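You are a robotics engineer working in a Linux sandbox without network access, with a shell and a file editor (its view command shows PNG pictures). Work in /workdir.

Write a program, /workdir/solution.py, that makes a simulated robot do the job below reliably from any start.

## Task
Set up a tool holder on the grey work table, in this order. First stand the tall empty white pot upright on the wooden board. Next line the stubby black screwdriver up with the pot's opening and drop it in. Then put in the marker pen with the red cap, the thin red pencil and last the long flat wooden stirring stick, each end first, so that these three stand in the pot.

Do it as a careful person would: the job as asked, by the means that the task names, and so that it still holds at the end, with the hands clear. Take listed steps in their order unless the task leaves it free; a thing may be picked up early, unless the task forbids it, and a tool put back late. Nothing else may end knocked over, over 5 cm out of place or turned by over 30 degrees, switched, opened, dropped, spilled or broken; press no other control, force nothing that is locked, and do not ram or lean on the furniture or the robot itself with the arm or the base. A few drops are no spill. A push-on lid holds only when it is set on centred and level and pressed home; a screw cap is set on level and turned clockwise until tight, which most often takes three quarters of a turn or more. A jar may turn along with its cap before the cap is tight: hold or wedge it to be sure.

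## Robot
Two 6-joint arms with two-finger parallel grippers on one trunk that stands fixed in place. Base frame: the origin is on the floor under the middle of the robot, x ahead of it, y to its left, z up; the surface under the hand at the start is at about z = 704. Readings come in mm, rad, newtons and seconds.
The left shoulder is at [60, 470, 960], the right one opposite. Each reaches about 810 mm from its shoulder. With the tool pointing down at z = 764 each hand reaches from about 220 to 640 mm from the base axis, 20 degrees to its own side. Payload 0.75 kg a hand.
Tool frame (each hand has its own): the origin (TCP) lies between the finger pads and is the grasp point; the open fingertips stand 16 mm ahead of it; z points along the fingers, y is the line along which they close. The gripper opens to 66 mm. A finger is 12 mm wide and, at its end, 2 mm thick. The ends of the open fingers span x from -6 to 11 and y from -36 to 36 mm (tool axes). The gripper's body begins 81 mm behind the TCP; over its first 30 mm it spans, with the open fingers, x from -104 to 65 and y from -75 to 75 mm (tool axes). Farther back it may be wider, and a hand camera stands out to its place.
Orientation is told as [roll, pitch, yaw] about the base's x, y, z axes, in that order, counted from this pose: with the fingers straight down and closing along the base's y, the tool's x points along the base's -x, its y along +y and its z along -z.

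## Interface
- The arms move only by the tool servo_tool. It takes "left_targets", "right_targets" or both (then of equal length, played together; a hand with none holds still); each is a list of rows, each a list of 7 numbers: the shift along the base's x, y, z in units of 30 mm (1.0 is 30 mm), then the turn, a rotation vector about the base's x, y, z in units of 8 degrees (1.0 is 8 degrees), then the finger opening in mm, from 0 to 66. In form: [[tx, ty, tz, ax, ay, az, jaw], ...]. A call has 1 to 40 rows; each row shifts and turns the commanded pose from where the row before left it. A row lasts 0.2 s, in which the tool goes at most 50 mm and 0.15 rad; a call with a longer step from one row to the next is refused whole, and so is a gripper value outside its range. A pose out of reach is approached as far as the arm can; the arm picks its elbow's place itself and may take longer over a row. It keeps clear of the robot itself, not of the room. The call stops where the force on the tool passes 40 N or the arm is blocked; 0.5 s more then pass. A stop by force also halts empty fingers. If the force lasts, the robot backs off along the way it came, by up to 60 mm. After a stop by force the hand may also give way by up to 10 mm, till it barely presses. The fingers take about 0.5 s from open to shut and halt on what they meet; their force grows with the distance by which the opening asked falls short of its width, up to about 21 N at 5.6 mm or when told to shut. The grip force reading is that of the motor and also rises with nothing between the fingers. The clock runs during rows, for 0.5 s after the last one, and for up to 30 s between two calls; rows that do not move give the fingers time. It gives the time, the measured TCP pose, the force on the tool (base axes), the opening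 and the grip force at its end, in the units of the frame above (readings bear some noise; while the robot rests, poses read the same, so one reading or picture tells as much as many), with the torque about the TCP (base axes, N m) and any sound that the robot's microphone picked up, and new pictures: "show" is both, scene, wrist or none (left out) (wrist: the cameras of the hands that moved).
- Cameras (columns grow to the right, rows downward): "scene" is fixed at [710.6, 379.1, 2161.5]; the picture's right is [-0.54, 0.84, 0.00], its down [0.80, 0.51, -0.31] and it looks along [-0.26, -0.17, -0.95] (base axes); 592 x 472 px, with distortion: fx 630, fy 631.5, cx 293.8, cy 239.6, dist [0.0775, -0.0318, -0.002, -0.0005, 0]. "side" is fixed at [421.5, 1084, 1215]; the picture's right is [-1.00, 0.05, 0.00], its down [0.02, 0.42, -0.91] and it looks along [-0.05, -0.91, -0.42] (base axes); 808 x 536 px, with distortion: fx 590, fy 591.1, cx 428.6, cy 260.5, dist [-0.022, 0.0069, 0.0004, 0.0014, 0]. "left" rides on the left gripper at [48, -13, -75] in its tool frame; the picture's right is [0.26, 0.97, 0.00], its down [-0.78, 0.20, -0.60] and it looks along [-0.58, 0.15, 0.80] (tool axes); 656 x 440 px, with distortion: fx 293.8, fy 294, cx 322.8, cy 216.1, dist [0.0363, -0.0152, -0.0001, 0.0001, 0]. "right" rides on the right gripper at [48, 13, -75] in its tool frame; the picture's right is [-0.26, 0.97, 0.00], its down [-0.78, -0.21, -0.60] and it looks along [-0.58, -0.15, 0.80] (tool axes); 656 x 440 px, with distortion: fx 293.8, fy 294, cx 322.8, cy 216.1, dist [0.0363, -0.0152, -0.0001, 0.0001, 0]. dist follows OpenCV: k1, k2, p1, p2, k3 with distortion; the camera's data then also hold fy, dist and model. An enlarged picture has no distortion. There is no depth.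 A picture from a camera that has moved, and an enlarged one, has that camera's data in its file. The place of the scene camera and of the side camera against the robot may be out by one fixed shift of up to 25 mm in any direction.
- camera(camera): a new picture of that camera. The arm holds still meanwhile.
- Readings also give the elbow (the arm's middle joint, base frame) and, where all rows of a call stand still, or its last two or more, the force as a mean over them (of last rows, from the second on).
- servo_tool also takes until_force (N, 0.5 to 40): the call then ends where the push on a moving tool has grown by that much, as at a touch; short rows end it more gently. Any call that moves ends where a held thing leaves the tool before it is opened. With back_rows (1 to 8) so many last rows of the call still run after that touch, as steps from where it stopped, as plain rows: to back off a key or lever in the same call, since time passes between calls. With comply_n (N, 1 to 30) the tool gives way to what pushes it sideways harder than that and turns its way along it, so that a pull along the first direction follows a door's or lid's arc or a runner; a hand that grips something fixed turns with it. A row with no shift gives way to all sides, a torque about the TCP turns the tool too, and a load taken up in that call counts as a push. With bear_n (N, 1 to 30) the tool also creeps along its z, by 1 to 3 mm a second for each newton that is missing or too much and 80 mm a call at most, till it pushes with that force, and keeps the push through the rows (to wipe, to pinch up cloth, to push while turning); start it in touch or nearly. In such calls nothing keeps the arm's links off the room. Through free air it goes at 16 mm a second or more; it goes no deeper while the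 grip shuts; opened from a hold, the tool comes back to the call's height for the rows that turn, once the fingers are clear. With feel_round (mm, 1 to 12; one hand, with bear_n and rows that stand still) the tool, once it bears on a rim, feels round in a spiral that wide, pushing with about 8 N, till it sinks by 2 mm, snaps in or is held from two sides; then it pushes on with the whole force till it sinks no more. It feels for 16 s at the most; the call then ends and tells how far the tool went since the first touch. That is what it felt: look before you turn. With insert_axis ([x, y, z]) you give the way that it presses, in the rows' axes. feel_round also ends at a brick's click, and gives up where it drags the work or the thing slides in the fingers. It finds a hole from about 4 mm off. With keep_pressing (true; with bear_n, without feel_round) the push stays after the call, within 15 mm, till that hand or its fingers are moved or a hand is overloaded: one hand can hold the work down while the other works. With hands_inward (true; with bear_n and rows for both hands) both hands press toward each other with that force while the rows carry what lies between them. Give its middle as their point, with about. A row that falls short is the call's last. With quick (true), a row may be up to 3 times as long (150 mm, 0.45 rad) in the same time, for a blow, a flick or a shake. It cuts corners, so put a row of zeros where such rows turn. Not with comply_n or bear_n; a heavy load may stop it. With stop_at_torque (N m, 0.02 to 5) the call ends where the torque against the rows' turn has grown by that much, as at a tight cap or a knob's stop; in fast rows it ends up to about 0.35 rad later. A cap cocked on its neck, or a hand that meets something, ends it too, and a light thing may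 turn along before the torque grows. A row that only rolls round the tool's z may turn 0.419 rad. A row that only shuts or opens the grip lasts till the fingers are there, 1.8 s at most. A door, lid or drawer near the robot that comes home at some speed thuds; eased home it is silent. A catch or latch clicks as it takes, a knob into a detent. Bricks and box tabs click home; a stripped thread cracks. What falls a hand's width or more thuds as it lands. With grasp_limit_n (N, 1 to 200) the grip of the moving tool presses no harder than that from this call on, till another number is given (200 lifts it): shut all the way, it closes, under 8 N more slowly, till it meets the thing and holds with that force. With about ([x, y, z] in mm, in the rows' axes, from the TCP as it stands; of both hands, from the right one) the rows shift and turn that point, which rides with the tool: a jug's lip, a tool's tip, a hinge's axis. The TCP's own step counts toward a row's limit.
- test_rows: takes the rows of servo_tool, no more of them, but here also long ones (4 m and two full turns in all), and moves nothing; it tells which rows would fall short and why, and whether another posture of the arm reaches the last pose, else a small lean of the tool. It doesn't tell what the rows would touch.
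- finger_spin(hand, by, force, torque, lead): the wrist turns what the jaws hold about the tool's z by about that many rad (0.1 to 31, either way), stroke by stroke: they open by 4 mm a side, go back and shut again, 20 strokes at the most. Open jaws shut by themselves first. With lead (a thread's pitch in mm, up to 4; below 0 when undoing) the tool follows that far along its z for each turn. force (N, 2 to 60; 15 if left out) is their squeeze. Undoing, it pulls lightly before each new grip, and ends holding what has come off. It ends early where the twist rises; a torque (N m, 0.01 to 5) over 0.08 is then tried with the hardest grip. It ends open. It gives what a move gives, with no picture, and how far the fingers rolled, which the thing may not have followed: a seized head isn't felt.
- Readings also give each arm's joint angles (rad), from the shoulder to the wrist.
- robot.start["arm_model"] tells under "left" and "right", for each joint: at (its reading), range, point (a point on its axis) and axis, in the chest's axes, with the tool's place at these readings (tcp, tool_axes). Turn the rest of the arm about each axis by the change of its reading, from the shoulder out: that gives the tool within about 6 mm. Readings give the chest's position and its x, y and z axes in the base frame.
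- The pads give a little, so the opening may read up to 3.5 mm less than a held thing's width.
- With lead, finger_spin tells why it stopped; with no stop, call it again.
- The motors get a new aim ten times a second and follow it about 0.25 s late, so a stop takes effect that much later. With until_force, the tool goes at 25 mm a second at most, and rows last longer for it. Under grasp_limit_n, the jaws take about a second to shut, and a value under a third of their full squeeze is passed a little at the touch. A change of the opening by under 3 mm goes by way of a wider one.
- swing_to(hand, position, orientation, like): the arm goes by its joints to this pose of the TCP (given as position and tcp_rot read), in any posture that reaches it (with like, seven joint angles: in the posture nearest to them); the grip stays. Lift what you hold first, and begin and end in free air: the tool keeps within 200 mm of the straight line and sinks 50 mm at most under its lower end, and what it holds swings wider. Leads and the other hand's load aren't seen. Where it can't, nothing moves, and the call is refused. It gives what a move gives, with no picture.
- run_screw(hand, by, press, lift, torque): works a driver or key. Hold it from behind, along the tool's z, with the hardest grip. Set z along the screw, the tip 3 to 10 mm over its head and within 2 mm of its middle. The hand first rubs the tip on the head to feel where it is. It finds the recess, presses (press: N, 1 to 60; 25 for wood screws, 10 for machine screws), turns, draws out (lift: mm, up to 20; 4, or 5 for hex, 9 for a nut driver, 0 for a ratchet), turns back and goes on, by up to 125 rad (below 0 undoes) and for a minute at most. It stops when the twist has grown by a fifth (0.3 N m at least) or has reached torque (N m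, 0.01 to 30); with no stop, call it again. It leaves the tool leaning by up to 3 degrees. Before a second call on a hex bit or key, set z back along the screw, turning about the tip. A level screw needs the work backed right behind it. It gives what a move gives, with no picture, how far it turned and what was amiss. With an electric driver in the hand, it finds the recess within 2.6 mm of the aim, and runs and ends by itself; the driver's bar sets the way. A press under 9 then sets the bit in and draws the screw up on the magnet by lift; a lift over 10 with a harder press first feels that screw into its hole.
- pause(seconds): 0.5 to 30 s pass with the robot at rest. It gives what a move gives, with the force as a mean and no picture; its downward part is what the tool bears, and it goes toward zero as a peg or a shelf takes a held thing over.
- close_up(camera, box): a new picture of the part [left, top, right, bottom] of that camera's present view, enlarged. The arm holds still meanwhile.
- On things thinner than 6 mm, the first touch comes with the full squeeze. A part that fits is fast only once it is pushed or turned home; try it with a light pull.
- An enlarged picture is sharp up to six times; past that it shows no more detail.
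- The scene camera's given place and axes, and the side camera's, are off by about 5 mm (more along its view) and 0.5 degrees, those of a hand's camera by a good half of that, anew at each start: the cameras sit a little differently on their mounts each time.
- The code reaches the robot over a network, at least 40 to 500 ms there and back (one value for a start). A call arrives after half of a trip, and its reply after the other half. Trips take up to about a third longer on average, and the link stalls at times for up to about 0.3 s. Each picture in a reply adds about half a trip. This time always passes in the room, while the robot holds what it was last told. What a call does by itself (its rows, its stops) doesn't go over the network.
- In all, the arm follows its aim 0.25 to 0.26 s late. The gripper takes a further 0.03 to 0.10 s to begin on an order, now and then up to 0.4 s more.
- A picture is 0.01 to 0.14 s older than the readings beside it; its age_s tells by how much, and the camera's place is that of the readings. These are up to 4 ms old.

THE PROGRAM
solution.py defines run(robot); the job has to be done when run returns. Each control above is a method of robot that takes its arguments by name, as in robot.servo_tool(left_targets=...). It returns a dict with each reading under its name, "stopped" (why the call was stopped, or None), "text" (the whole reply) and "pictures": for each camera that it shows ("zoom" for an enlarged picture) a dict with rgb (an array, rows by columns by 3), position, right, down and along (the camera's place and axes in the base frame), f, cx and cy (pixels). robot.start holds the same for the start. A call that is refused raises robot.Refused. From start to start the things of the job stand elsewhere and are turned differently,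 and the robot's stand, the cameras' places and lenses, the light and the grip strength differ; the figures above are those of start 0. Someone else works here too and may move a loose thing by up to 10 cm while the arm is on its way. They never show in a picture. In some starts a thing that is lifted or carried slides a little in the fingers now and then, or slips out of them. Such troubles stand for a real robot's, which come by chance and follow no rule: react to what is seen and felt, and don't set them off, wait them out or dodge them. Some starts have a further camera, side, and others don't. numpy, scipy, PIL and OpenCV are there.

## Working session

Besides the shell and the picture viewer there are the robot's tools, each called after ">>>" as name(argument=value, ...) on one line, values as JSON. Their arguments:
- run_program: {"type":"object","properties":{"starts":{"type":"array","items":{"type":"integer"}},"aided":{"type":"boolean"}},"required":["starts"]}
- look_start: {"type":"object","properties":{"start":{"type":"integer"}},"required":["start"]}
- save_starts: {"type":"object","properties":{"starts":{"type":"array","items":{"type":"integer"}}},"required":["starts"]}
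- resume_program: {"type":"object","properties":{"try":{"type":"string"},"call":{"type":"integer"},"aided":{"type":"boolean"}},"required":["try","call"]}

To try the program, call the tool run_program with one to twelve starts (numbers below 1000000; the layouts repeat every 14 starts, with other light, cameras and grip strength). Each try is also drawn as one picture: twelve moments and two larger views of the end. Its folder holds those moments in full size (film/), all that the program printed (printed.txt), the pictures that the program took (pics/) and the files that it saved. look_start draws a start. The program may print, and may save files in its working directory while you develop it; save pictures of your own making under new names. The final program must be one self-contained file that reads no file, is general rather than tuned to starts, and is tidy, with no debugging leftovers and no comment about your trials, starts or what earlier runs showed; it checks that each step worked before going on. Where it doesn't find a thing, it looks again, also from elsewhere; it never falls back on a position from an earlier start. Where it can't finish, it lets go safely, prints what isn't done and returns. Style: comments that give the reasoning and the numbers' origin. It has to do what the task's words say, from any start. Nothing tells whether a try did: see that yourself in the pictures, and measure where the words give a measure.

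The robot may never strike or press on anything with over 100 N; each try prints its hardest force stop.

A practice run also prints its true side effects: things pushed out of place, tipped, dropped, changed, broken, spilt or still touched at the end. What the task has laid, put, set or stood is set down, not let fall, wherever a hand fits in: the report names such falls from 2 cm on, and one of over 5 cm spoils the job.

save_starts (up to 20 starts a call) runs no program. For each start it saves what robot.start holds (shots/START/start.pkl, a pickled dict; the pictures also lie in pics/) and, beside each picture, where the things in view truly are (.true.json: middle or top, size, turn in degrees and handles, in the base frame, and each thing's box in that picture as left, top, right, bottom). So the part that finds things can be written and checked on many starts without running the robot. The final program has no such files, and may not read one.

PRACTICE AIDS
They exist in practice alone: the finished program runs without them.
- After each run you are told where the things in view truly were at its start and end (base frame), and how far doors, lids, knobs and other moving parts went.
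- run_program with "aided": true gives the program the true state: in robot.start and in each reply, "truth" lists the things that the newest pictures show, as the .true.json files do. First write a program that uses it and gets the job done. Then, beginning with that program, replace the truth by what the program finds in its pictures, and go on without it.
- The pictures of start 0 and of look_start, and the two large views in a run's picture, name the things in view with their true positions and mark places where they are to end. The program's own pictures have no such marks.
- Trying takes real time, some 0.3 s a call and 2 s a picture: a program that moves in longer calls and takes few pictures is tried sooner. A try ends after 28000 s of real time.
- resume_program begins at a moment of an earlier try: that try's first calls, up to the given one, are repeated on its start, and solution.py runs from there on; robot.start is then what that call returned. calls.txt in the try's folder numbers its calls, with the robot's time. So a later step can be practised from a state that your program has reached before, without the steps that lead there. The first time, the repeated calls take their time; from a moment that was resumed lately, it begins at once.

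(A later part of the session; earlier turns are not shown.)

```bash
cd /workdir; cat src/5_job.py
```

```text
# --------------------------------------------------------------------------------------- job

SECTIONS = [np.array([450.0, y, TABLE]) for y in (-150, 150, -450, 450)]    # cover the work area
NOTHING = np.zeros((0, 3))
ATTEMPTS = 8
AWKWARD = 2.5           # a plan that costs more has some gap or joint at its very limit
LEAST_SIGHTINGS = 4     # of the board by each arm: six numbers each, for its twelve errors
SCENE_ERROR = 12.0      # a smaller shift in the scene camera's view need not be a move
LARGEST_MOVE = 100 + SCENE_ERROR    # by the other worker, as the task gives it
CLOSE = 230.0           # from this far a hand's camera takes in a whole thing, at 0.8 mm a pixel
POT_JAW = 44.0          # leaves 20 mm on either side of the pot's wall

# A match with a picture is 1 at best, and a thing is found when over half of it matches. Less
# will do in the pot's shade, for a lead that gets a closer look, and to confirm a known place.
FOUND, FOUND_IN_POT, LIKELY, STILL_THERE = 0.55, 0.48, 0.4, 0.3
RIM_FOUND = 0.6         # stray edges can make up half of a ring

# Expected sizes of the errors to be calibrated. The task gives 2 to 6 degrees at the hand in all
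# and some 3 mm and 0.3 degrees for its camera; the wrist's joints take the largest share.
JOINT_SPREAD = np.array([1.2, 1.0, 1.2, 2.5, 2.0, 1.0]) * DEG
MOUNT_SPREAD = np.array([3.0, 3.0, 3.0, 0.4 * DEG, 0.4 * DEG, 0.4 * DEG])


def fit_arms(sightings, board):
    """Set the arms' errors so that the sightings agree on one board, and return that board."""
    arms = list(dict.fromkeys(arm for arm, *_ in sightings))

    def apply(x):
        for arm, errors in zip(arms, x[3:].reshape(-1, 12)):
            arm.offsets = errors[:6] * JOINT_SPREAD
            arm.camera_error = nudge(errors[6:] * MOUNT_SPREAD)
        return board @ pose(about_z(0.1 * x[2]), [50 * x[0], 50 * x[1], 0])

    def misses(x):
        fitted, pixels = apply(x), []
        for arm, joints, camera, view, edges in sightings:
            view.camera = arm.true_camera(camera, joints)
            pixels.append(edge_misses(view, fitted, edges))
        return pixels

    while all(sum(arm is sighting[0] for sighting in sightings) >= LEAST_SIGHTINGS for arm in arms):
        # The edge points of one picture share its error, so each counts as 4 pixels uncertain.
        x = least_squares(lambda x: np.r_[np.concatenate(misses(x)) / 4, x],
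                          np.zeros(3 + 12 * len(arms)), loss="soft_l1").x
        misfits = [np.percentile(np.abs(pixels), 75) for pixels in misses(x)]
        if max(misfits) < 3:
            return apply(x)
        del sightings[np.argmax(misfits)]
    raise Setback("the views of the board disagree")


class Job:
    def __init__(self, robot):
        self.robot = robot
        self.arms = [Arm(robot, side) for side in ("left", "right")]
        self.room = Room(self.arms)
        self.scene_fix = np.eye(4)      # from the scene camera's given pose to its true one
        self.overview = None
        self.lifted = []                # each thing once for every try to put it in
        self.troubles = Setback, robot.Refused

    # Moving about and looking.

    def travel(self, arm, goal, load=NOTHING):
        """Take one arm to a posture; the other is parked first, so they cannot meet."""
        for other in self.arms:
            if other is not arm and goal is not PARKED:
                self.travel(other, PARKED)
        if np.abs(goal - arm.joints).max() < (0.15 if goal is PARKED else 0.02):
            return
        route = plan_route(arm, self.room, goal, load)
        for last, waypoint in zip(route, route[1:]):
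            if np.abs(waypoint - last).max() > 0.01:
                arm.swing(waypoint)

    def scene_view(self, around=None, reach=230):
        """The scene camera's whole picture, or a close-up that reaches so far round a point."""
        if around is None:
            picture = self.robot.camera(camera="scene")["pictures"]["scene"]
        else:
            whole = self.overview
            half = reach * whole.focal[0] / np.linalg.norm(around - whole.camera[:3, 3])
            middle = np.clip(whole.project(around), half, whole.size - half)
            box = np.r_[middle - half, middle + half].astype(int).tolist()
            picture = self.robot.close_up(camera="scene", box=box)["pictures"]["zoom"]
        solids = [solid for arm in self.arms for solid in arm.solids()]
        return View(picture, self.scene_fix @ camera_pose(picture), solids, self.room.board)

    def hand_view(self, arm):
        picture = self.robot.camera(camera=arm.side)["pictures"][arm.side]
        camera = arm.true_camera(camera_pose(picture), arm.joints - arm.offsets)
        return View(picture, camera, arm.fingers(), self.room.board)

    def look_at(self, target, distance=CLOSE, unlike=None):
        arm, tool = plan_look(self.arms, self.room, target, distance, unlike)
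        self.travel(arm, arm.solve(tool))
        return self.hand_view(arm)

    def table_views(self):
        """Ever closer views of the whole work area, for as long as the caller looks on."""
        yield self.overview
        for section in SECTIONS:
            yield self.scene_view(section)
        for section in SECTIONS:
            yield self.look_at(section, 420)

    def park(self):
        for arm in self.arms:
            self.travel(arm, PARKED)

    def take_overview(self):
        self.park()
        self.overview = self.scene_view()

    def survey(self):
        """Note where the board, the pot, the loose things and any clutter are now."""
        room = self.room
        self.take_overview()
        for view in self.table_views():
            strength, pot = find_pot(view, room.board, WORK_AREA)
            if strength > RIM_FOUND:
                break
        else:
            raise Setback("the pot is not to be seen upright")
        if room.pot is None or np.linalg.norm(pot - room.pot) > SCENE_ERROR:
            room.move_pot(pot)
        self.recheck_board(self.overview, room.pot)
        room.map_table(self.overview)       # first for the table's outline, to search within
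        for shape in TOOLS:
            if not room.in_pot(shape):
                score, place = find_lying(shape, self.overview, room.board, room.on_open_table)
                room.things.pop(shape, None)
                if score > LIKELY:
                    room.things[shape] = place
        room.map_table(self.overview)       # and again, now that the things are told from clutter

    def recheck_board(self, view, pot):
        """Tell whether a scene view shows the board clearly better elsewhere, and note where."""
        room, view = self.room, copy(view)
        view.seen = view.seen.copy()
        view.hide([pot + np.vstack([wall_radius(z) * heading(circle(16)) + z * UP
                                    for z in (0, POT_HEIGHT)])])
        score, board = find_lying(BOARD_SHAPE, view, None, within(room.board[:3, 3], 200))
        moved = score > max(LIKELY, agreement(BOARD_SHAPE, view, room.board[None])[0] + 0.2)
        if moved:
            room.board = board
        return moved

    def recheck_pot(self):
        """See that the pot has not been moved, while a hand is over it and may hide most of it.

        A move counts only if the rim shows clearly elsewhere and is missing at the old place.
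        """
        room = self.room
        view = self.scene_view(room.pot + POT_HEIGHT * UP)
        rim = room.pot + POT_HEIGHT * UP + POT_RIM_RADIUS * heading(circle(36))
        in_sight = view.sample(view.seen, view.project(rim), 0).mean()
        (here, _), (there, pot) = (find_pot(view, room.board, room.pot[:2] + [[-reach], [reach]])
                                   for reach in (SCENE_ERROR, LARGEST_MOVE))
        if in_sight > 0.2 and there > RIM_FOUND and here < min(2 * in_sight, 1) * (there - 0.3):
            room.move_pot(pot)
            raise Setback("the pot is not where it was")

    def refind_pot(self, view, reach=LARGEST_MOVE):
        """Update the pot's place from a close view of it."""
        room = self.room
        strength, pot = find_pot(view, room.board, room.pot[:2] + [[-reach], [reach]])
        if strength < LIKELY:
            raise Setback("the pot is not where it was")
        room.move_pot(pot)

    # The steps.

    def calibrate(self):
        """Learn the errors of both arms and of the scene camera from views of the board."""
        room = self.room
        self.take_overview()
        for view in self.table_views():
            score, rough = find_lying(BOARD_SHAPE, view, None, in_work_area)
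            if score > FOUND:
                break
        else:
            raise Setback("the board is not to be seen")
        room.board = rough
        room.board = fit_arms(sum(map(self.sight_board, self.arms), []), rough)
        self.take_overview()
        view = self.scene_view(room.board[:3, 3])
        score, seen = refind_lying(BOARD_SHAPE, view, None, rough, 30)
        if score < LIKELY or np.linalg.norm(seen[:3, 3] - rough[:3, 3]) > SCENE_ERROR:
            raise Setback("the board is not where it was")
        # So small a board tells nothing of the camera's tilt, which is left as given.
        traced, _ = trace_board(view, seen, [15, 15, 15, 0, 0, 0.01])
        self.scene_fix = room.board @ np.linalg.inv(traced) @ self.scene_fix

    def sight_board(self, arm):
        """The board's edges as one arm sees them from several postures, with its plain readings."""
        rough, sightings = self.room.board, []
        arm.offsets, arm.camera_error = np.zeros(6), np.eye(4)
        for posture in plan_calibration(arm, self.room):
            self.travel(arm, posture)
            view = self.hand_view(arm)
            # 6 degrees at the hand and the scene camera's 25 mm come to 60 mm at the board.
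            score, seen = refind_lying(BOARD_SHAPE, view, None, rough, 60)
            if score > STILL_THERE:
                _, edges = trace_board(view, seen, [10, 10, 10, 0.05, 0.05, 0.05])
                if len(edges) > 45:     # a side has 30 points, so two sides at least are in view
                    sightings.append((arm, arm.joints, view.camera, view, edges))
        if len(sightings) < LEAST_SIGHTINGS:
            raise Setback("too few views of the board")
        return sightings

    def pot_is_on_board(self):
        return inside_board(self.room.board, self.room.pot) > POT_FLOOR_RADIUS + 3

    def stand_pot(self):
        """Stand the pot on the board, unless it is there already."""
        room = self.room
        self.survey()
        self.refind_pot(self.look_at(room.pot + POT_HEIGHT * UP))
        if self.pot_is_on_board():
            return
        arm, first, last, target = plan_pot(self.arms, room)
        planned = self.pinch_pot(arm, first)
        pinch = arm.tool
        try:
            self.carry_pot(arm, last @ np.linalg.inv(planned) @ pinch, target)
        except self.troubles:
            if arm.holding:     # back to where it stood, which is known to be free
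                arm.settle(shifted(pinch, CARRY_HEIGHT * UP), 4, 20)
                arm.settle(shifted(pinch, 15 * UP))
                arm.lower(pinch, 4)
            raise
        arm.set_jaw(POT_JAW, 4)
        room.move_pot(target)
        arm.settle(shifted(arm.tool, (PINCH_DEPTH + HOVER) * UP), 20)
        arm.set_jaw(OPEN)
        self.refind_pot(self.look_at(room.pot + POT_HEIGHT * UP))
        if not self.pot_is_on_board():
            raise Setback("the pot does not stand on the board")

    def pinch_pot(self, arm, grip):
        """Take a last look and pinch the pot's wall; returns the tool pose that was aimed at."""
        hover = shifted(grip, self.room.pot + (PINCH_DEPTH + HOVER) * UP)
        self.travel(arm, arm.solve(hover))
        arm.settle(hover, 5)
        self.refind_pot(self.hand_view(arm), 15)        # farther off, it needs a new plan
        pinch = shifted(grip, self.room.pot)
        arm.jaw = POT_JAW
        arm.settle(shifted(pinch, (PINCH_DEPTH + 10) * UP))
        if arm.lower(pinch) > 12:
            raise Setback("the fingers met the pot's rim")
        arm.set_jaw(0.0)
        if not arm.holding:
            raise Setback("the fingers missed the pot")
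        return pinch

    def carry_pot(self, arm, grip, target):
        """Lift the pinched pot over to the board and set it down."""
        arm.settle(shifted(arm.tool, CARRY_HEIGHT * UP), 6, 8)
        over = (CARRY_HEIGHT - BOARD[2]) * UP
        arm.settle(shifted(grip, target + over), 6, 20)
        if self.recheck_board(self.scene_view(target), target + over):
            raise Setback("the board is not where it was")
        arm.settle(shifted(grip, target + 22 * UP))
        arm.lower(shifted(grip, target), 4)

    def locate(self, shape):
        """Find a thing on the table and make sure of it from close by."""
        room = self.room
        for view in self.table_views():
            score, place = find_lying(shape, view, room.board, room.on_open_table)
            if score > LIKELY:
                near = within(place[:3, 3], LARGEST_MOVE + shape.length / 2)
                close = self.look_at(place[:3, 3])
                score, place = find_lying(shape, close, room.board,
                                          lambda points: near(points) & room.on_open_table(points))
                if score > FOUND:
                    room.things[shape] = place
                    return
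        raise Setback(f"the {shape.name} is not to be seen")

    def pick_up(self, grip):
        """Take a last look, pinch the thing and lift it; returns where it lay."""
        room, arm, shape = self.room, grip.arm, grip.shape
        place = room.things[shape]
        pinch, _, hover = grip.approach(place)
        self.travel(arm, arm.solve(hover, grip.bend))
        arm.settle(hover, 5)
        score, seen = refind_lying(shape, self.hand_view(arm), room.board, place, 0)
        if score < STILL_THERE:
            raise Setback(f"the {shape.name} is not where it was")
        # From here one end is out of sight, so the place along its length is kept as it was.
        place = shifted(seen, seen[:3, 0] * (seen[:3, 0] @ (place[:3, 3] - seen[:3, 3])))
        pinch, above, hover = grip.approach(place)
        _, arm.jaw = grip.opening(room, place)
        arm.settle(above)
        room.failed.append(pinch)       # until it has worked
        # Fingertips that belong on the table feel for it, as heights are only good to 5 mm.
        tip = transform(pinch, FINGERTIP[None])[0]
        beyond = 7 if tip[2] < support_height(room.board, tip) + 3 else 0
        left = arm.lower(pinch, beyond)
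        if abs(pinch[2, 1]) > 0.1:      # a leaning hand gets lower once its fingers are closer
            arm.set_jaw(shape.width + 8)
            left = arm.lower(pinch, beyond)
        # A finger that is over the board's edge stops higher by the board's thickness.
        ledge = support_height(room.board, tip, arm.jaw / 2) - support_height(room.board, tip)
        if left > 8 + ledge:
            raise Setback(f"the fingers did not get down beside the {shape.name}")
        arm.set_jaw(0.0)
        if abs(arm.opening + 2 - shape.width) > 0.2 * shape.width + 2:      # the pads give 2 mm
            raise Setback(f"the fingers missed the {shape.name}")
        room.failed.pop()
        del room.things[shape]
        arm.settle(hover, 12, 8)
        return place

    def lay_down(self, grip, place):
        pinch, above, hover = grip.approach(place)
        self.travel(grip.arm, grip.arm.solve(hover, grip.bend), grip.load)
        grip.arm.settle(above, 4)
        grip.arm.lower(pinch, 3)
        self.let_go()

    def choose_grip(self, shape):
        """A grip on the thing and where to let go; if it lies badly, it is first laid better."""
        self.locate(shape)
        cost, grip, release = plan_grip(self.arms, self.room, shape)
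        if cost > AWKWARD:
            better, first_grip, spot = plan_regrip(self.arms, self.room, shape)
            if better + 1.0 < cost:
                self.pick_up(first_grip)
                self.lay_down(first_grip, spot)
                self.survey()
                self.locate(shape)
                cost, grip, release = plan_grip(self.arms, self.room, shape)
        if grip is None:
            raise Setback(f"no grip on the {shape.name} is within reach")
        return grip, release

    def put_in(self, shape):
        """Take a thing from the table into the pot and see that it is there."""
        room = self.room
        self.survey()
        if not self.pot_is_on_board():
            self.stand_pot()
        if shape in self.lifted and self.inspect(shape):    # it may have slipped into the pot
            return
        grip, release = self.choose_grip(shape)
        arm, place = grip.arm, self.pick_up(grip)
        self.lifted.append(shape)
        try:
            self.lower_into_pot(grip, release)
        except self.troubles:
            if arm.holding:
                self.lay_down(grip, place)
            raise
        arm.set_jaw(shape.width + 2 * RELEASE_PLAY, 3)
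        room.things[shape] = arm.tool @ np.linalg.inv(grip.tool)
        # Rising comes first, or the fingertips might hook the rim on their way back.
        arm.rise(5)
        arm.line(shifted(backed_off(arm.tool), 5 * UP), 6)
        arm.line(shifted(arm.tool, 45 * UP))
        arm.set_jaw(OPEN)
        if not self.inspect(shape):
            raise Setback(f"the {shape.name} is not to be seen in the pot")
        if not self.pot_is_on_board():
            raise Setback("the pot does not stand on the board")

    def lower_into_pot(self, grip, release):
        """Line the held thing up over the opening and take it straight down to its release pose."""
        room, arm = self.room, grip.arm
        hover = grip.over_rim(room, release)
        self.travel(arm, arm.solve(hover, grip.bend), grip.load)
        arm.settle(hover, 5)
        self.recheck_pot()
        # A first step down takes up the joints' play while the foot is still over the rim.
        arm.settle(shifted(hover, -20 * UP), 3)
        arm.settle(shifted(release, 40 * UP), 3, 7)
        to_floor = grip.foot_height(release) < room.pot[2] + POT_FLOOR + 5
        left = arm.lower(release, 5 if to_floor else 0)
        if not arm.holding:
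            raise Setback(f"the {grip.shape.name} has slipped out")
        # On top of the screwdriver it stops 12 to 33 mm short. A slide in the fingers or a poor
        # height can look like the smaller of these, so each further try is judged more leniently.
        if left > min(8 + 4 * self.lifted.count(grip.shape), 22):
            arm.settle(hover, 10)
            raise Setback(f"the {grip.shape.name} met something on its way down")

    def inspect(self, newest):
        """Look into the pot and note how its contents stand; tells if the newest is among them."""
        room, view = self.room, None
        room.things.pop(newest, None)
        for _ in range(2):
            view = self.look_at(room.pot + POT_HEIGHT * UP, unlike=view)
            self.refind_pot(view)
            for shape in TOOLS[:TOOLS.index(newest) + 1]:
                score, place = find_in_pot(shape, view, room.pot, room.things.get(shape))
                if score > FOUND_IN_POT:
                    room.things[shape] = place
            if room.in_pot(newest):
                return True
        return False

    def let_go(self):
        """Open the fingers gently and take the hand up out of the way."""
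        for arm in self.arms:
            if arm.jaw < OPEN:
                arm.set_jaw(max(arm.jaw, min(arm.opening + 2 * RELEASE_PLAY, OPEN)), 3)
                with suppress(*self.troubles):
                    arm.line(shifted(arm.tool, 90 * UP))
                    arm.set_jaw(OPEN)


def run(robot):
    job = Job(robot)
    steps = [("calibrating", job.calibrate), ("standing the pot on the board", job.stand_pot)]
    steps += [(f"putting in the {shape.name}", partial(job.put_in, shape)) for shape in TOOLS]
    for index, (name, step) in enumerate(steps):
        for _ in range(ATTEMPTS):
            try:
                step()
                break
            except job.troubles as trouble:
                print(f"Setback while {name}: {trouble}")
                job.let_go()
        else:
            print("Not done:", "; ".join(name for name, _ in steps[index:]))
            break
    with suppress(*job.troubles):
        job.park()
```

```bash
cd /workdir; cat src/1_base.py src/3_vision.py
```

```text
"""Set up a tool holder: pot on the board, then screwdriver, marker, pencil and stick into it.

Both arms first calibrate their joints and cameras on the board. Every step then runs as
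survey, plan, look closely, act, check, and is repeated from the survey if a check fails.

A long thing is pinched near one end with the fingers slanted towards the other end, so that
the fingers still point downward when it hangs upright. Its foot can then be set on the pot's
floor and its top leant on the wall before it is let go.

Units are mm and rad. Poses are 4x4 matrices in the base frame; most functions take stacks.
"""
from contextlib import suppress
from copy import copy
from dataclasses import dataclass, replace
from functools import partial
from itertools import product

import cv2
import numpy as np
from scipy.ndimage import map_coordinates
from scipy.optimize import least_squares
from scipy.spatial.transform import Rotation

DEG = np.pi / 180
UP = np.array([0.0, 0.0, 1.0])

# The table's height is the task's; the other sizes were measured in enlarged pictures.
TABLE = 704.0
BOARD = np.array([220.0, 180.0, 12.0])
POT_HEIGHT, POT_FLOOR = 130.0, 4.0
POT_RIM_RADIUS, POT_FLOOR_RADIUS, POT_WALL = 66.7, 52.5, 2.5    # radii to the wall's middle
PLATFORM_FRONT, PLATFORM_TOP = 175.0, 833.0                     # the plate the arms stand on
WORK_AREA = np.array([[210.0, -760.0], [760.0, 760.0]])         # from that plate to full reach
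MAP_CELL = 5.0


class Setback(Exception):
    """A step did not go as planned; it is tried again from a fresh survey."""


# ---------------------------------------------------------------------------------- geometry

def unit(v):
    return v / np.maximum(np.linalg.norm(v, axis=-1, keepdims=True), 1e-9)


def turn(rotvec):
    rotvec = np.asarray(rotvec, float)
    return Rotation.from_rotvec(rotvec.reshape(-1, 3)).as_matrix().reshape(rotvec.shape + (3,))


def about_y(angle):
    return turn(np.multiply.outer(angle, [0.0, 1.0, 0.0]))


def about_z(angle):
    return turn(np.multiply.outer(angle, UP))


def heading(azimuth, tilt=np.pi / 2):
    """Unit vector at this azimuth, tilted from straight up (level by default)."""
    parts = np.sin(tilt) * np.cos(azimuth), np.sin(tilt) * np.sin(azimuth), np.cos(tilt)
    return np.stack(np.broadcast_arrays(*parts), -1)


def pose(rotation=np.eye(3), position=np.zeros(3)):
    out = np.zeros(np.broadcast_shapes(rotation.shape[:-2], np.shape(position)[:-1]) + (4, 4))
    out[..., :3, :3], out[..., :3, 3], out[..., 3, 3] = rotation, position, 1.0
    return out


def shifted(poses, shift):
    return pose(position=shift) @ poses


def transform(poses, points):
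    return points @ np.swapaxes(poses[..., :3, :3], -1, -2) + poses[..., None, :3, 3]


def rotvec_between(first, second):
    change = second[..., :3, :3] @ np.swapaxes(first[..., :3, :3], -1, -2)
    return Rotation.from_matrix(change).as_rotvec()


def grid(*values):
    """All combinations of the values, one per row."""
    return np.stack(np.meshgrid(*values, indexing="ij"), -1).reshape(-1, len(values)).astype(float)


def circle(count):
    return np.arange(count) * 2 * np.pi / count


def ramp(value, low, high):
    return np.clip((value - low) / (high - low), 0.0, 1.0)


def shortfall(value, wanted):
    return np.maximum(wanted - value, 0.0)


def tightness(gap, least, ample):
    """Cost of a gap: 0 if it is ample, 1 at the least that will do, inf below that."""
    return np.where(gap >= least, ramp(gap, ample, least) ** 2, np.inf)


def within(centre, radius):
    return lambda points: np.linalg.norm(points[..., :2] - centre[:2], axis=-1) < radius


def outline(half_length, half_width, count):
    """Points round a rectangle, `count` to a side."""
    t = np.linspace(-1, 1, count)
    return np.vstack([grid(t, [-1, 1]), grid([-1, 1], t)]) * [half_length, half_width]


# ------------------------------------------------------------------------------------ things

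@dataclass(eq=False)
class Shape:
    """How a thing looks and how it is handled. Its own x axis runs along its length."""
    name: str
    length: float
    width: float
    height: float
    key: tuple              # (colour, x): a spot that has this colour, to start a search from
    marks: list             # (colour, weight, points x y): present if weight > 0, else absent
    standing_marks: tuple = ()  # the same for a steep view, in which its ends hide more
    profile: tuple = ()     # (from x, to x, radius): the round sections that stand in for it
    grip: float = 0.0       # how far behind its middle the fingertips go
    grip_height: float = 0.0    # and how far above the table they stay
    slants: tuple = ()      # fingers' angles from the vertical in degrees, the best first

    def spheres(self, spacing=6.0):
        """Centres (own frame) and radii of spheres that cover the thing."""
        rows = [(x, 0, 0, r) for a, b, r in self.profile
                for x in np.linspace(a, b, int((b - a) / spacing) + 2)]
        return np.array(rows)[:, :3], np.array(rows)[:, 3]


BOARD_SHAPE = Shape(
    "board", *BOARD, key=("wood", 0),
    marks=[("wood", 1.0, np.vstack([outline(103, 83, 8), outline(50, 40, 2)])),
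           ("wood", -1.0, outline(118, 98, 8))])

# Handle from x = -47 to 6, bright shaft to 32, black tip to 47. Held where the handle is fattest.
# It always goes in tip first; the backward slants only serve to fetch it from a tight spot.
SCREWDRIVER = Shape(
    "screwdriver", 95, 36, 33, key=("dark", -22),
    marks=[("dark", 0.85, np.vstack([grid(np.linspace(-40, -18, 4), [-13, 0, 13]),
                                     grid([-44, -9, 2], [-8, 0, 8])])),
           ("dark", 0.15, grid([36, 40, 44], [0])),
           ("dark", -0.9, np.vstack([grid([-42, -30, -18], [-23, 23]), grid([-53], [-10, 0, 10]),
                                     grid([-4], [-19, 19]), grid([12, 26, 40], [-9, 9])]))],
    profile=((-32, -24, 17), (-18, -6, 14), (6, 44, 3)), grip=22, grip_height=5,
    slants=(35, 25, 44, 14, 0, -20, -35))

# Red plug up to x = -60, white barrel to 18, then the red cap. It is hardly longer than the pot
# is deep, so it needs the grip nearest to its end and the most slant.
MARKER = Shape(
    "marker", 135, 20, 18, key=("red", 44),
    marks=[("red", 0.65, grid(np.linspace(23, 65, 7), [-6, 0, 6])),
           ("red", 0.35, grid([-65.5, -62.5], [-5, 0, 5])),
           ("red", -0.6, grid(np.linspace(-56, 15, 8), [-6, 6])),
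           ("red", -0.6, np.vstack([grid([-64, 25, 44, 63], [-14, 14]),
                                    grid([-72, 72], [-5, 0, 5])]))],
    standing_marks=[("red", 0.6, grid(np.linspace(23, 65, 7), [-6, 0, 6])),
                    ("red", 0.25, grid([-66], [-4, 0, 4])),
                    ("white", 0.15, grid(np.linspace(-45, -5, 5), [-5, 5])),
                    ("red", -0.6, grid(np.linspace(-35, -5, 5), [-6, 6])),
                    ("red", -0.6, grid([-64, 25, 44, 63], [-14, 14]))],
    profile=((-59, 59, 9),), grip=51, slants=(38, 31, 45, 24, 16, 5))

# Eraser up to x = -77, bright ferrule to -64, red barrel to 71, then the wooden point.
PENCIL = Shape(
    "pencil", 172, 8, 8, key=("red", 3),
    marks=[("red", 0.9, grid(np.linspace(-61, 68, 16), [-2.2, 2.2])),
           ("red", 0.1, grid([-85, -82, -79], [0])),
           ("red", -0.3, grid([-91, -73, -70, -67, 74, 78, 84, 90], [0])),
           ("red", -1.0, grid(np.linspace(-61, 68, 10), [-9, 9]))],
    profile=((-82, 82, 4),), grip=62, slants=(30, 22, 38, 45, 13, 4))

# Held well in from its end: that keeps its weight's lever short and the hand above the pencil.
# Standing, it may show edge on, so only its middle line is then looked for.
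STICK = Shape(
    "stick", 240, 22, 8, key=("pale", 0),
    marks=[("pale", 0.8, grid(np.linspace(-105, 105, 12), [-6, 0, 6])),
           ("pale", 0.2, grid([-117, -113, 113, 117], [-6, 0, 6])),
           ("pale", -1.0, grid(np.linspace(-110, 110, 10), [-16, 16])),
           ("pale", -0.3, grid([-128, -124, 124, 128], [-6, 0, 6]))],
    standing_marks=[("pale in shade", 1.0, grid(np.linspace(-65, 65, 12), [-2, 2])),
                    ("pale in shade", -0.8, grid(np.linspace(-65, 65, 12), [-15, 15]))],
    profile=((-112, 112, 11),), grip=65, slants=(22, 30, 13, 38, 4))

TOOLS = (SCREWDRIVER, MARKER, PENCIL, STICK)        # in the order that the task gives


def along(middle, direction):
    """Pose of a long thing: x along it, y level."""
    side = unit(np.cross(UP, direction) + [0, 1e-6, 0])
    return pose(np.stack([direction, side, np.cross(direction, side)], -1), middle)


def inside_board(board, points):
    """How far within the board's edge the points lie, seen from above."""
    local = (points[..., :2] - board[:2, 3]) @ board[:2, :2]
    return np.min(BOARD[:2] / 2 - np.abs(local), axis=-1)


def support_height(board, points, margin=0.0):
    """Height of the table or the board under the points, the board taken `margin` larger."""
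    if board is None:
        return np.full(points.shape[:-1], TABLE)
    return TABLE + BOARD[2] * (inside_board(board, points) > -margin)


def wall_radius(height):
    """Radius of the pot's wall at this height over its foot."""
    return np.interp(height, [POT_FLOOR, POT_HEIGHT], [POT_FLOOR_RADIUS, POT_RIM_RADIUS])


def lean_angle(shape, foot, azimuth):
    """Tilt at which a thing with its foot there (from the pot's axis) meets the wall or rim."""
    radius = shape.height / 2 if shape is not SCREWDRIVER else shape.width / 2
    low, high = np.zeros(len(foot)), np.full(len(foot), 75 * DEG)
    for _ in range(10):
        tilt = (low + high) / 2
        reach = np.minimum(shape.length - radius / 2, (POT_HEIGHT - POT_FLOOR) / np.cos(tilt))
        top = reach[:, None] * heading(azimuth, tilt)
        room = wall_radius(POT_FLOOR + top[:, 2]) - POT_WALL / 2 - radius
        touches = np.linalg.norm(foot + top[:, :2], axis=1) > room
        low, high = np.where(touches, low, tilt), np.where(touches, tilt, high)
    return low


def standing(shape, pot, foot, azimuth, tilt, end):
    """Pose of a thing that stands on its +x (end = 1) or -x (end = -1) end in the pot."""
    axis = heading(azimuth, tilt)
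    lift = POT_FLOOR + np.sin(tilt) * (shape.height / 2 if shape is not SCREWDRIVER else 2.0)
    return along(pot + np.c_[foot, lift] + axis * shape.length / 2, -end * axis)


# ------------------------------------------------------------------------------------ vision

def camera_pose(picture):
    axes = np.stack([picture["right"], picture["down"], picture["along"]], -1)
    return pose(Rotation.from_matrix(axes).as_matrix(), np.asarray(picture["position"], float))


def in_work_area(points):
    return np.all((points[..., :2] > WORK_AREA[0]) & (points[..., :2] < WORK_AREA[1]), axis=-1)


class View:
    """An undistorted picture with its camera pose and maps of the colours that matter."""

    def __init__(self, picture, camera, solids=(), board=None):
        self.camera = camera
        self.focal = np.array([picture["f"], picture.get("fy", picture["f"])])
        self.centre = np.array([picture["cx"], picture["cy"]])
        image = np.asarray(picture["rgb"], np.float32)
        self.size = np.array(image.shape[1::-1])
        if picture.get("dist") is not None:
            matrix = np.diag([*self.focal, 1.0])
            matrix[:2, 2] = self.centre
            image = cv2.undistort(image, matrix, np.asarray(picture["dist"], float))
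        self.seen = np.pad(np.ones(self.size[::-1] - 12, np.uint8), 6)
        self.hide(solids)

        # Differences of log channels, taken against the table, do not depend on exposure or
        # colour cast. In these terms the stick has red 0.055 and yellow 0.12, the board 0.12
        # and 0.18, red lacquer 0.6 and 0 (0.15 in glare), and the black handle light -0.8.
        r, g, b = np.moveaxis(np.log(cv2.GaussianBlur(image, (0, 0), 0.7) + 8), -1, 0)
        tones = np.stack([(r + g + b) / 3, r - g, g - b], -1)
        self.light, red, yellow = np.moveaxis(tones - self.table_tone(tones, board), -1, 0)
        self.warmth = red + yellow
        is_red = ramp(red - 0.8 * np.maximum(yellow, 0), 0.06, 0.2)
        wood = (ramp(yellow + red / 2, 0.05, 0.11) * ramp(yellow, 0.5, 0.35) * (1 - is_red)
                * ramp(self.light, -1.6, -1.3))
        pale, lit = wood * ramp(red, 0.12, 0.09), ramp(self.light, -0.9, -0.6)
        self.colours = {
            "red": is_red, "wood": wood * lit, "pale": pale * lit, "pale in shade": pale,
            "dark": ramp(self.light, -0.4, -0.65) * ramp(red, -0.09, -0.04) * ramp(red, 0.3, 0.15),
            "white": ramp(self.warmth, 0.08, 0.03) * ramp(self.light, -0.8, -0.5),
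            "table": (np.hypot(red, yellow) < 0.07) * ramp(self.light, -0.6, -0.4)}

    def table_tone(self, tones, board):
        """The commonest tone among the brighter pixels that fall on the bare work area."""
        pixels = grid(np.arange(0, self.size[0], 4), np.arange(0, self.size[1], 4))
        u, v = pixels.astype(int).T
        ground = self.on_plane(pixels, TABLE)
        bare = in_work_area(ground) & (self.seen[v, u] > 0)
        if board is not None:
            bare &= inside_board(board, ground) < -30
        samples = tones[v, u][bare if bare.sum() > 200 else self.seen[v, u] > 0]
        samples = samples[samples[:, 0] > np.percentile(samples[:, 0], 80) - 0.4]
        trials = samples[::len(samples) // 100 + 1, None, 1:]
        alike = np.linalg.norm(samples[:, 1:] - trials, axis=-1) < 0.035
        return np.median(samples[alike[alike.sum(axis=1).argmax()]], axis=0)

    def hide(self, solids):
        """Mark what lies behind these convex solids as unseen, with 2 mm to spare."""
        spare = 2 * np.vstack([np.eye(3), -np.eye(3)])
        for corners in solids:
            points = (corners[:, None] + spare).reshape(-1, 3)
            points = points[(points - self.camera[:3, 3]) @ self.camera[:3, 2] > 8]
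            if len(points) > 2:
                hull = cv2.convexHull(self.project(points).astype(np.int32))
                cv2.fillConvexPoly(self.seen, hull, 0)

    def project(self, points):
        local = (points - self.camera[:3, 3]) @ self.camera[:3, :3]
        return local[..., :2] / np.maximum(local[..., 2:], 1.0) * self.focal + self.centre

    def on_plane(self, pixels, height):
        rays = np.c_[(pixels - self.centre) / self.focal, np.ones(len(pixels))]
        rays = rays @ self.camera[:3, :3].T
        eye = self.camera[:3, 3]
        return eye + rays * (height - eye[2]) / rays[:, 2:].clip(max=-1e-3)

    @staticmethod
    def sample(image, pixels, order=1):
        return map_coordinates(image, [pixels[..., 1], pixels[..., 0]], np.float32, order=order)

    def plan_view(self, image, height, area, cell):
        """The image laid on a level plane (rows along x), and where it was seen."""
        axes = [np.arange(low, high, cell) for low, high in area.T]
        pixels = self.project(grid(*axes, [height])).reshape(len(axes[0]), len(axes[1]), 2)
        return self.sample(image, pixels), self.sample(self.seen, pixels, 0)


def agreement(shape, view, poses):
    """How well each pose explains the picture: 1 at best, 0 if hidden, below 0 if absent."""
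    middle, axis, across = poses[:, :3, 3], poses[:, :3, 0], poses[:, :3, 1]
    if shape is not BOARD_SHAPE:        # a round thing shows its width square to the sight line
        across = unit(np.cross(axis, middle - view.camera[:3, 3]))
    total = np.zeros(len(poses))
    for colour, weight, spots in shape.marks:
        pixels = view.project(middle[:, None] + spots @ np.stack([axis, across], 1))
        value = view.sample(view.colours[colour], pixels)
        if weight > 0:                  # a miss counts half, since glare can bleach a colour
            value = 1.5 * value - 0.5
        total += weight * (value * view.sample(view.seen, pixels, 0)).mean(axis=1)
    return total


def best_fit(shape, view, trials, to_pose):
    """Refine the most promising of the trials (x, y, angle); returns agreement and pose."""
    def rate(parameters):
        return agreement(shape, view, to_pose(parameters))

    if not len(trials):
        return -1.0, None
    batches = np.array_split(trials, len(trials) // 8000 + 1)       # to keep the memory small
    scores = np.concatenate([rate(batch) for batch in batches])
    noise, results = np.random.default_rng(0), []
    for _ in range(4):
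        guess = trials[scores.argmax()]
        scores[np.all(np.abs(trials - guess) < [25, 25, 0.5], axis=1)] = -np.inf
        for spread in (1.0, 0.7, 0.5, 0.35, 0.25, 0.15):
            cloud = guess + spread * noise.normal(size=(150, 3)) * [5, 5, 4 * DEG]
            guess = cloud[np.argsort(-rate(cloud))[:15]].mean(axis=0)
        results.append((rate(guess[None])[0], to_pose(guess[None])[0]))
    return max(results, key=lambda result: result[0])


def lying(shape, board):
    """Turns (x, y, azimuth) into the pose of the thing lying on the table or the board.

    With its middle off the board and one end over it, it slopes up over the board's edge.
    """
    x = np.linspace(-0.5, 0.5, 9) * shape.length

    def to_pose(p):
        direction = heading(p[:, 2])
        steps = support_height(board, p[:, None, :2] + x[:, None] * direction[:, None, :2]) - TABLE
        slopes = (steps - steps[:, [4]]).clip(min=0) / (np.abs(x) + shape.length / 2)
        slope = slopes.max(axis=1)
        height = TABLE + steps[:, 4] + (slope * shape.length + shape.height) / 2
        rise = slope * np.sign(x[slopes.argmax(axis=1)])
        return along(np.c_[p[:, :2], height], unit(direction + rise[:, None] * UP))
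    return to_pose


def find_lying(shape, view, board, allowed):
    """Best place of a lying thing among the allowed ones, tried from all spots of its colour."""
    colour, key_x = shape.key
    pixels = np.argwhere((view.colours[colour] > 0.6) & (view.seen > 0))[:, ::-1]
    spots = view.on_plane(pixels, TABLE + shape.height)
    cell = np.clip(shape.width / 3, 4, 14)
    spots = np.unique(np.round(spots[allowed(spots), :2] / cell), axis=0) * cell
    index, azimuth = grid(np.arange(len(spots)), circle(72)).T
    trials = np.c_[spots[index.astype(int)] - key_x * heading(azimuth)[:, :2], azimuth]
    return best_fit(shape, view, trials, lying(shape, board))


def refind_lying(shape, view, board, place, reach):
    """Best place of a lying thing that is turned much as at `place` and within reach of it."""
    shifts = np.arange(-reach, reach + 1, 6)
    trials = grid(shifts, shifts, [0]) + [*place[:2, 3], np.arctan2(place[1, 0], place[0, 0])]
    return best_fit(shape, view, trials, lying(shape, board))


def find_in_pot(shape, view, pot, known=None):
    """Best place of a thing within the pot: leaning, upright or, if it fits, lying flat."""
    feet = grid(np.arange(-48, 49, 6), np.arange(-48, 49, 6), [POT_FLOOR])
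    feet = feet[np.hypot(feet[:, 0], feet[:, 1]) < 49]
    # The floor lies in deep shade, so black is told from the floor's own brightness.
    view = copy(view)
    black, floor = np.percentile(view.sample(view.light, view.project(pot + feet)), [12, 65])
    view.colours = dict(view.colours, dark=ramp(view.light, floor, min(black, floor - 0.3)))
    looks = replace(shape, marks=shape.standing_marks or shape.marks)

    def leaning(end, p):
        return standing(shape, pot, p[:, :2], p[:, 2], lean_angle(shape, p[:, :2], p[:, 2]), end)

    def upright(end, p):
        return standing(shape, pot, p[:, :2], p[:, 2], np.zeros(len(p)), end)

    def flat(p):
        """The floor is hardly wider than the thing is long, which leaves 8 mm of play."""
        offset = p[:, :2] / np.maximum(np.linalg.norm(p[:, :2], axis=1, keepdims=True) / 8, 1)
        heights = np.full(len(p), POT_FLOOR + shape.height / 2)
        return along(pot + np.c_[offset, heights], heading(p[:, 2]))

    index, azimuth = grid(np.arange(len(feet)), circle(90)).T
    trials = np.c_[feet[index.astype(int), :2], azimuth]
    fits = [best_fit(looks, view, trials, partial(leaning, end)) for end in (1, -1)]
    if shape is MARKER:         # its ends are wide enough to stand on
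        fits += [best_fit(looks, view, feet, partial(upright, end)) for end in (1, -1)]
    if shape is SCREWDRIVER:
        # Lying is far more likely, and most of all as it lay before others covered it in part.
        fits = ([(score - 0.3, place) for score, place in fits] if known is None
                else [(1.3 * agreement(looks, view, known[None])[0], known)])
        fits.append(best_fit(looks, view, grid([-4, 4], [-4, 4], circle(90)), flat))
    return max(fits, key=lambda fit: fit[0])


def find_pot(view, board, area):
    """The pot's rim is a thin bright ring of known size; returns its strength and the pot's foot.

    The strength is the share of the ring's visible part that stands out by 5 % or more from its
    surroundings. The pot may stand on the table or on the board, so both heights are tried, and
    three radii allow for an error in the camera's height.
    """
    area, margin = np.round(area), int(POT_RIM_RADIUS) + 8
    wider, inner = area + [[-margin], [margin]], np.s_[margin:-margin, margin:-margin]
    steps = np.arange(-margin, margin + 1)
    middles = grid(*[np.arange(low, high) for low, high in area.T])
    found = []
    for height in (TABLE, TABLE + BOARD[2]):
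        light, seen = view.plan_view(view.light, height + POT_HEIGHT, wider, 1)
        seen = cv2.erode(seen, np.ones((7, 7)))
        ridge = np.clip((light - cv2.GaussianBlur(light, (0, 0), 3.5)) / 0.05, -1, 1)
        ridge *= light > -0.4       # the rim is white, so sheen on dark things does not count
        supported = support_height(board, middles) == height
        for radius in POT_RIM_RADIUS + np.array([-1.5, 0, 1.5]):
            ring = np.exp(-(np.hypot(steps, steps[:, None]) - radius) ** 2)
            total, share = (cv2.filter2D(image, -1, ring / ring.sum())[inner]
                            for image in (ridge * seen, seen))
            strength = (total / share.clip(0.5)).ravel() * supported
            found.append((strength.max(), np.r_[middles[strength.argmax()], height]))
    return max(found, key=lambda pot: pot[0])


def board_edges(view, board, reach):
    """Points of the board's outline (own frame), the pixels where they show, and edge normals."""
    t, found = np.linspace(-0.9, 0.9, 30)[:, None], []
    for normal in np.array([[1, 0, 0], [-1, 0, 0], [0, 1, 0], [0, -1, 0]]):
        points = (normal + t * np.cross(UP, normal)) * BOARD / 2
        outward = board[:3, :3] @ normal
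        # Where the camera sees a side face, the outline is that face's lower edge.
        sees_side = outward @ (view.camera[:3, 3] - transform(board, points)[0]) > 0
        points[:, 2] = -BOARD[2] / 2 if sees_side else BOARD[2] / 2
        world = transform(board, points)
        pixels = view.project(world)
        tangent = unit(pixels[-1] - pixels[0])
        across = np.array([-tangent[1], tangent[0]])
        across *= np.sign(across @ (view.project(world[0] + outward) - pixels[0]))
        scan = pixels[:, None] + np.arange(-reach, reach + 0.1, 0.2)[:, None] * across
        drop = (view.sample(view.warmth, scan - 1.5 * across)
                - view.sample(view.warmth, scan + 1.5 * across))
        edge = scan[np.arange(len(scan)), drop.argmax(axis=1)]
        good = ((view.sample(view.seen, scan, 0).min(axis=1) > 0) & (drop.max(axis=1) > 0.06)
                & (view.sample(view.colours["wood"], edge - 4 * across) > 0.5))
        found.append(np.c_[points, edge, np.tile(across, (len(edge), 1))][good])
    return np.vstack(found)


def edge_misses(view, board, edges):
    pixels = view.project(transform(board, edges[:, :3]))
    return np.sum((pixels - edges[:, 3:5]) * edges[:, 5:], axis=1)


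def nudge(six):
    """A small change of pose: three shifts, then a rotation vector."""
    return pose(turn(six[3:]), six[:3])


def trace_board(view, board, spread):
    """Fit the board's outline, starting from a rough pose; returns the pose and the edge points.

    All six freedoms are fitted, since the camera may be off as well. The pose changes about
    the camera, by about `spread` (three mm, three rad) at the most.
    """
    change, edges = np.zeros(6), np.zeros((0, 7))

    def moved(x):
        return view.camera @ nudge(x * spread) @ np.linalg.inv(view.camera) @ board

    # The search narrows in three rounds, and spans fewer pixels where the board shows small.
    pixels_per_mm = view.focal[0] / np.linalg.norm(view.camera[:3, 3] - board[:3, 3])
    scale = np.clip(0.5 + 0.4 * pixels_per_mm, 0.6, 1.0)
    for reach in (12, 6, 3):
        edges = board_edges(view, moved(change), scale * reach)
        if len(edges) < 25:
            break
        change = least_squares(lambda x: np.r_[edge_misses(view, moved(x), edges), x], change,
                               loss="cauchy", f_scale=reach / 4).x
    return moved(change), edges
```

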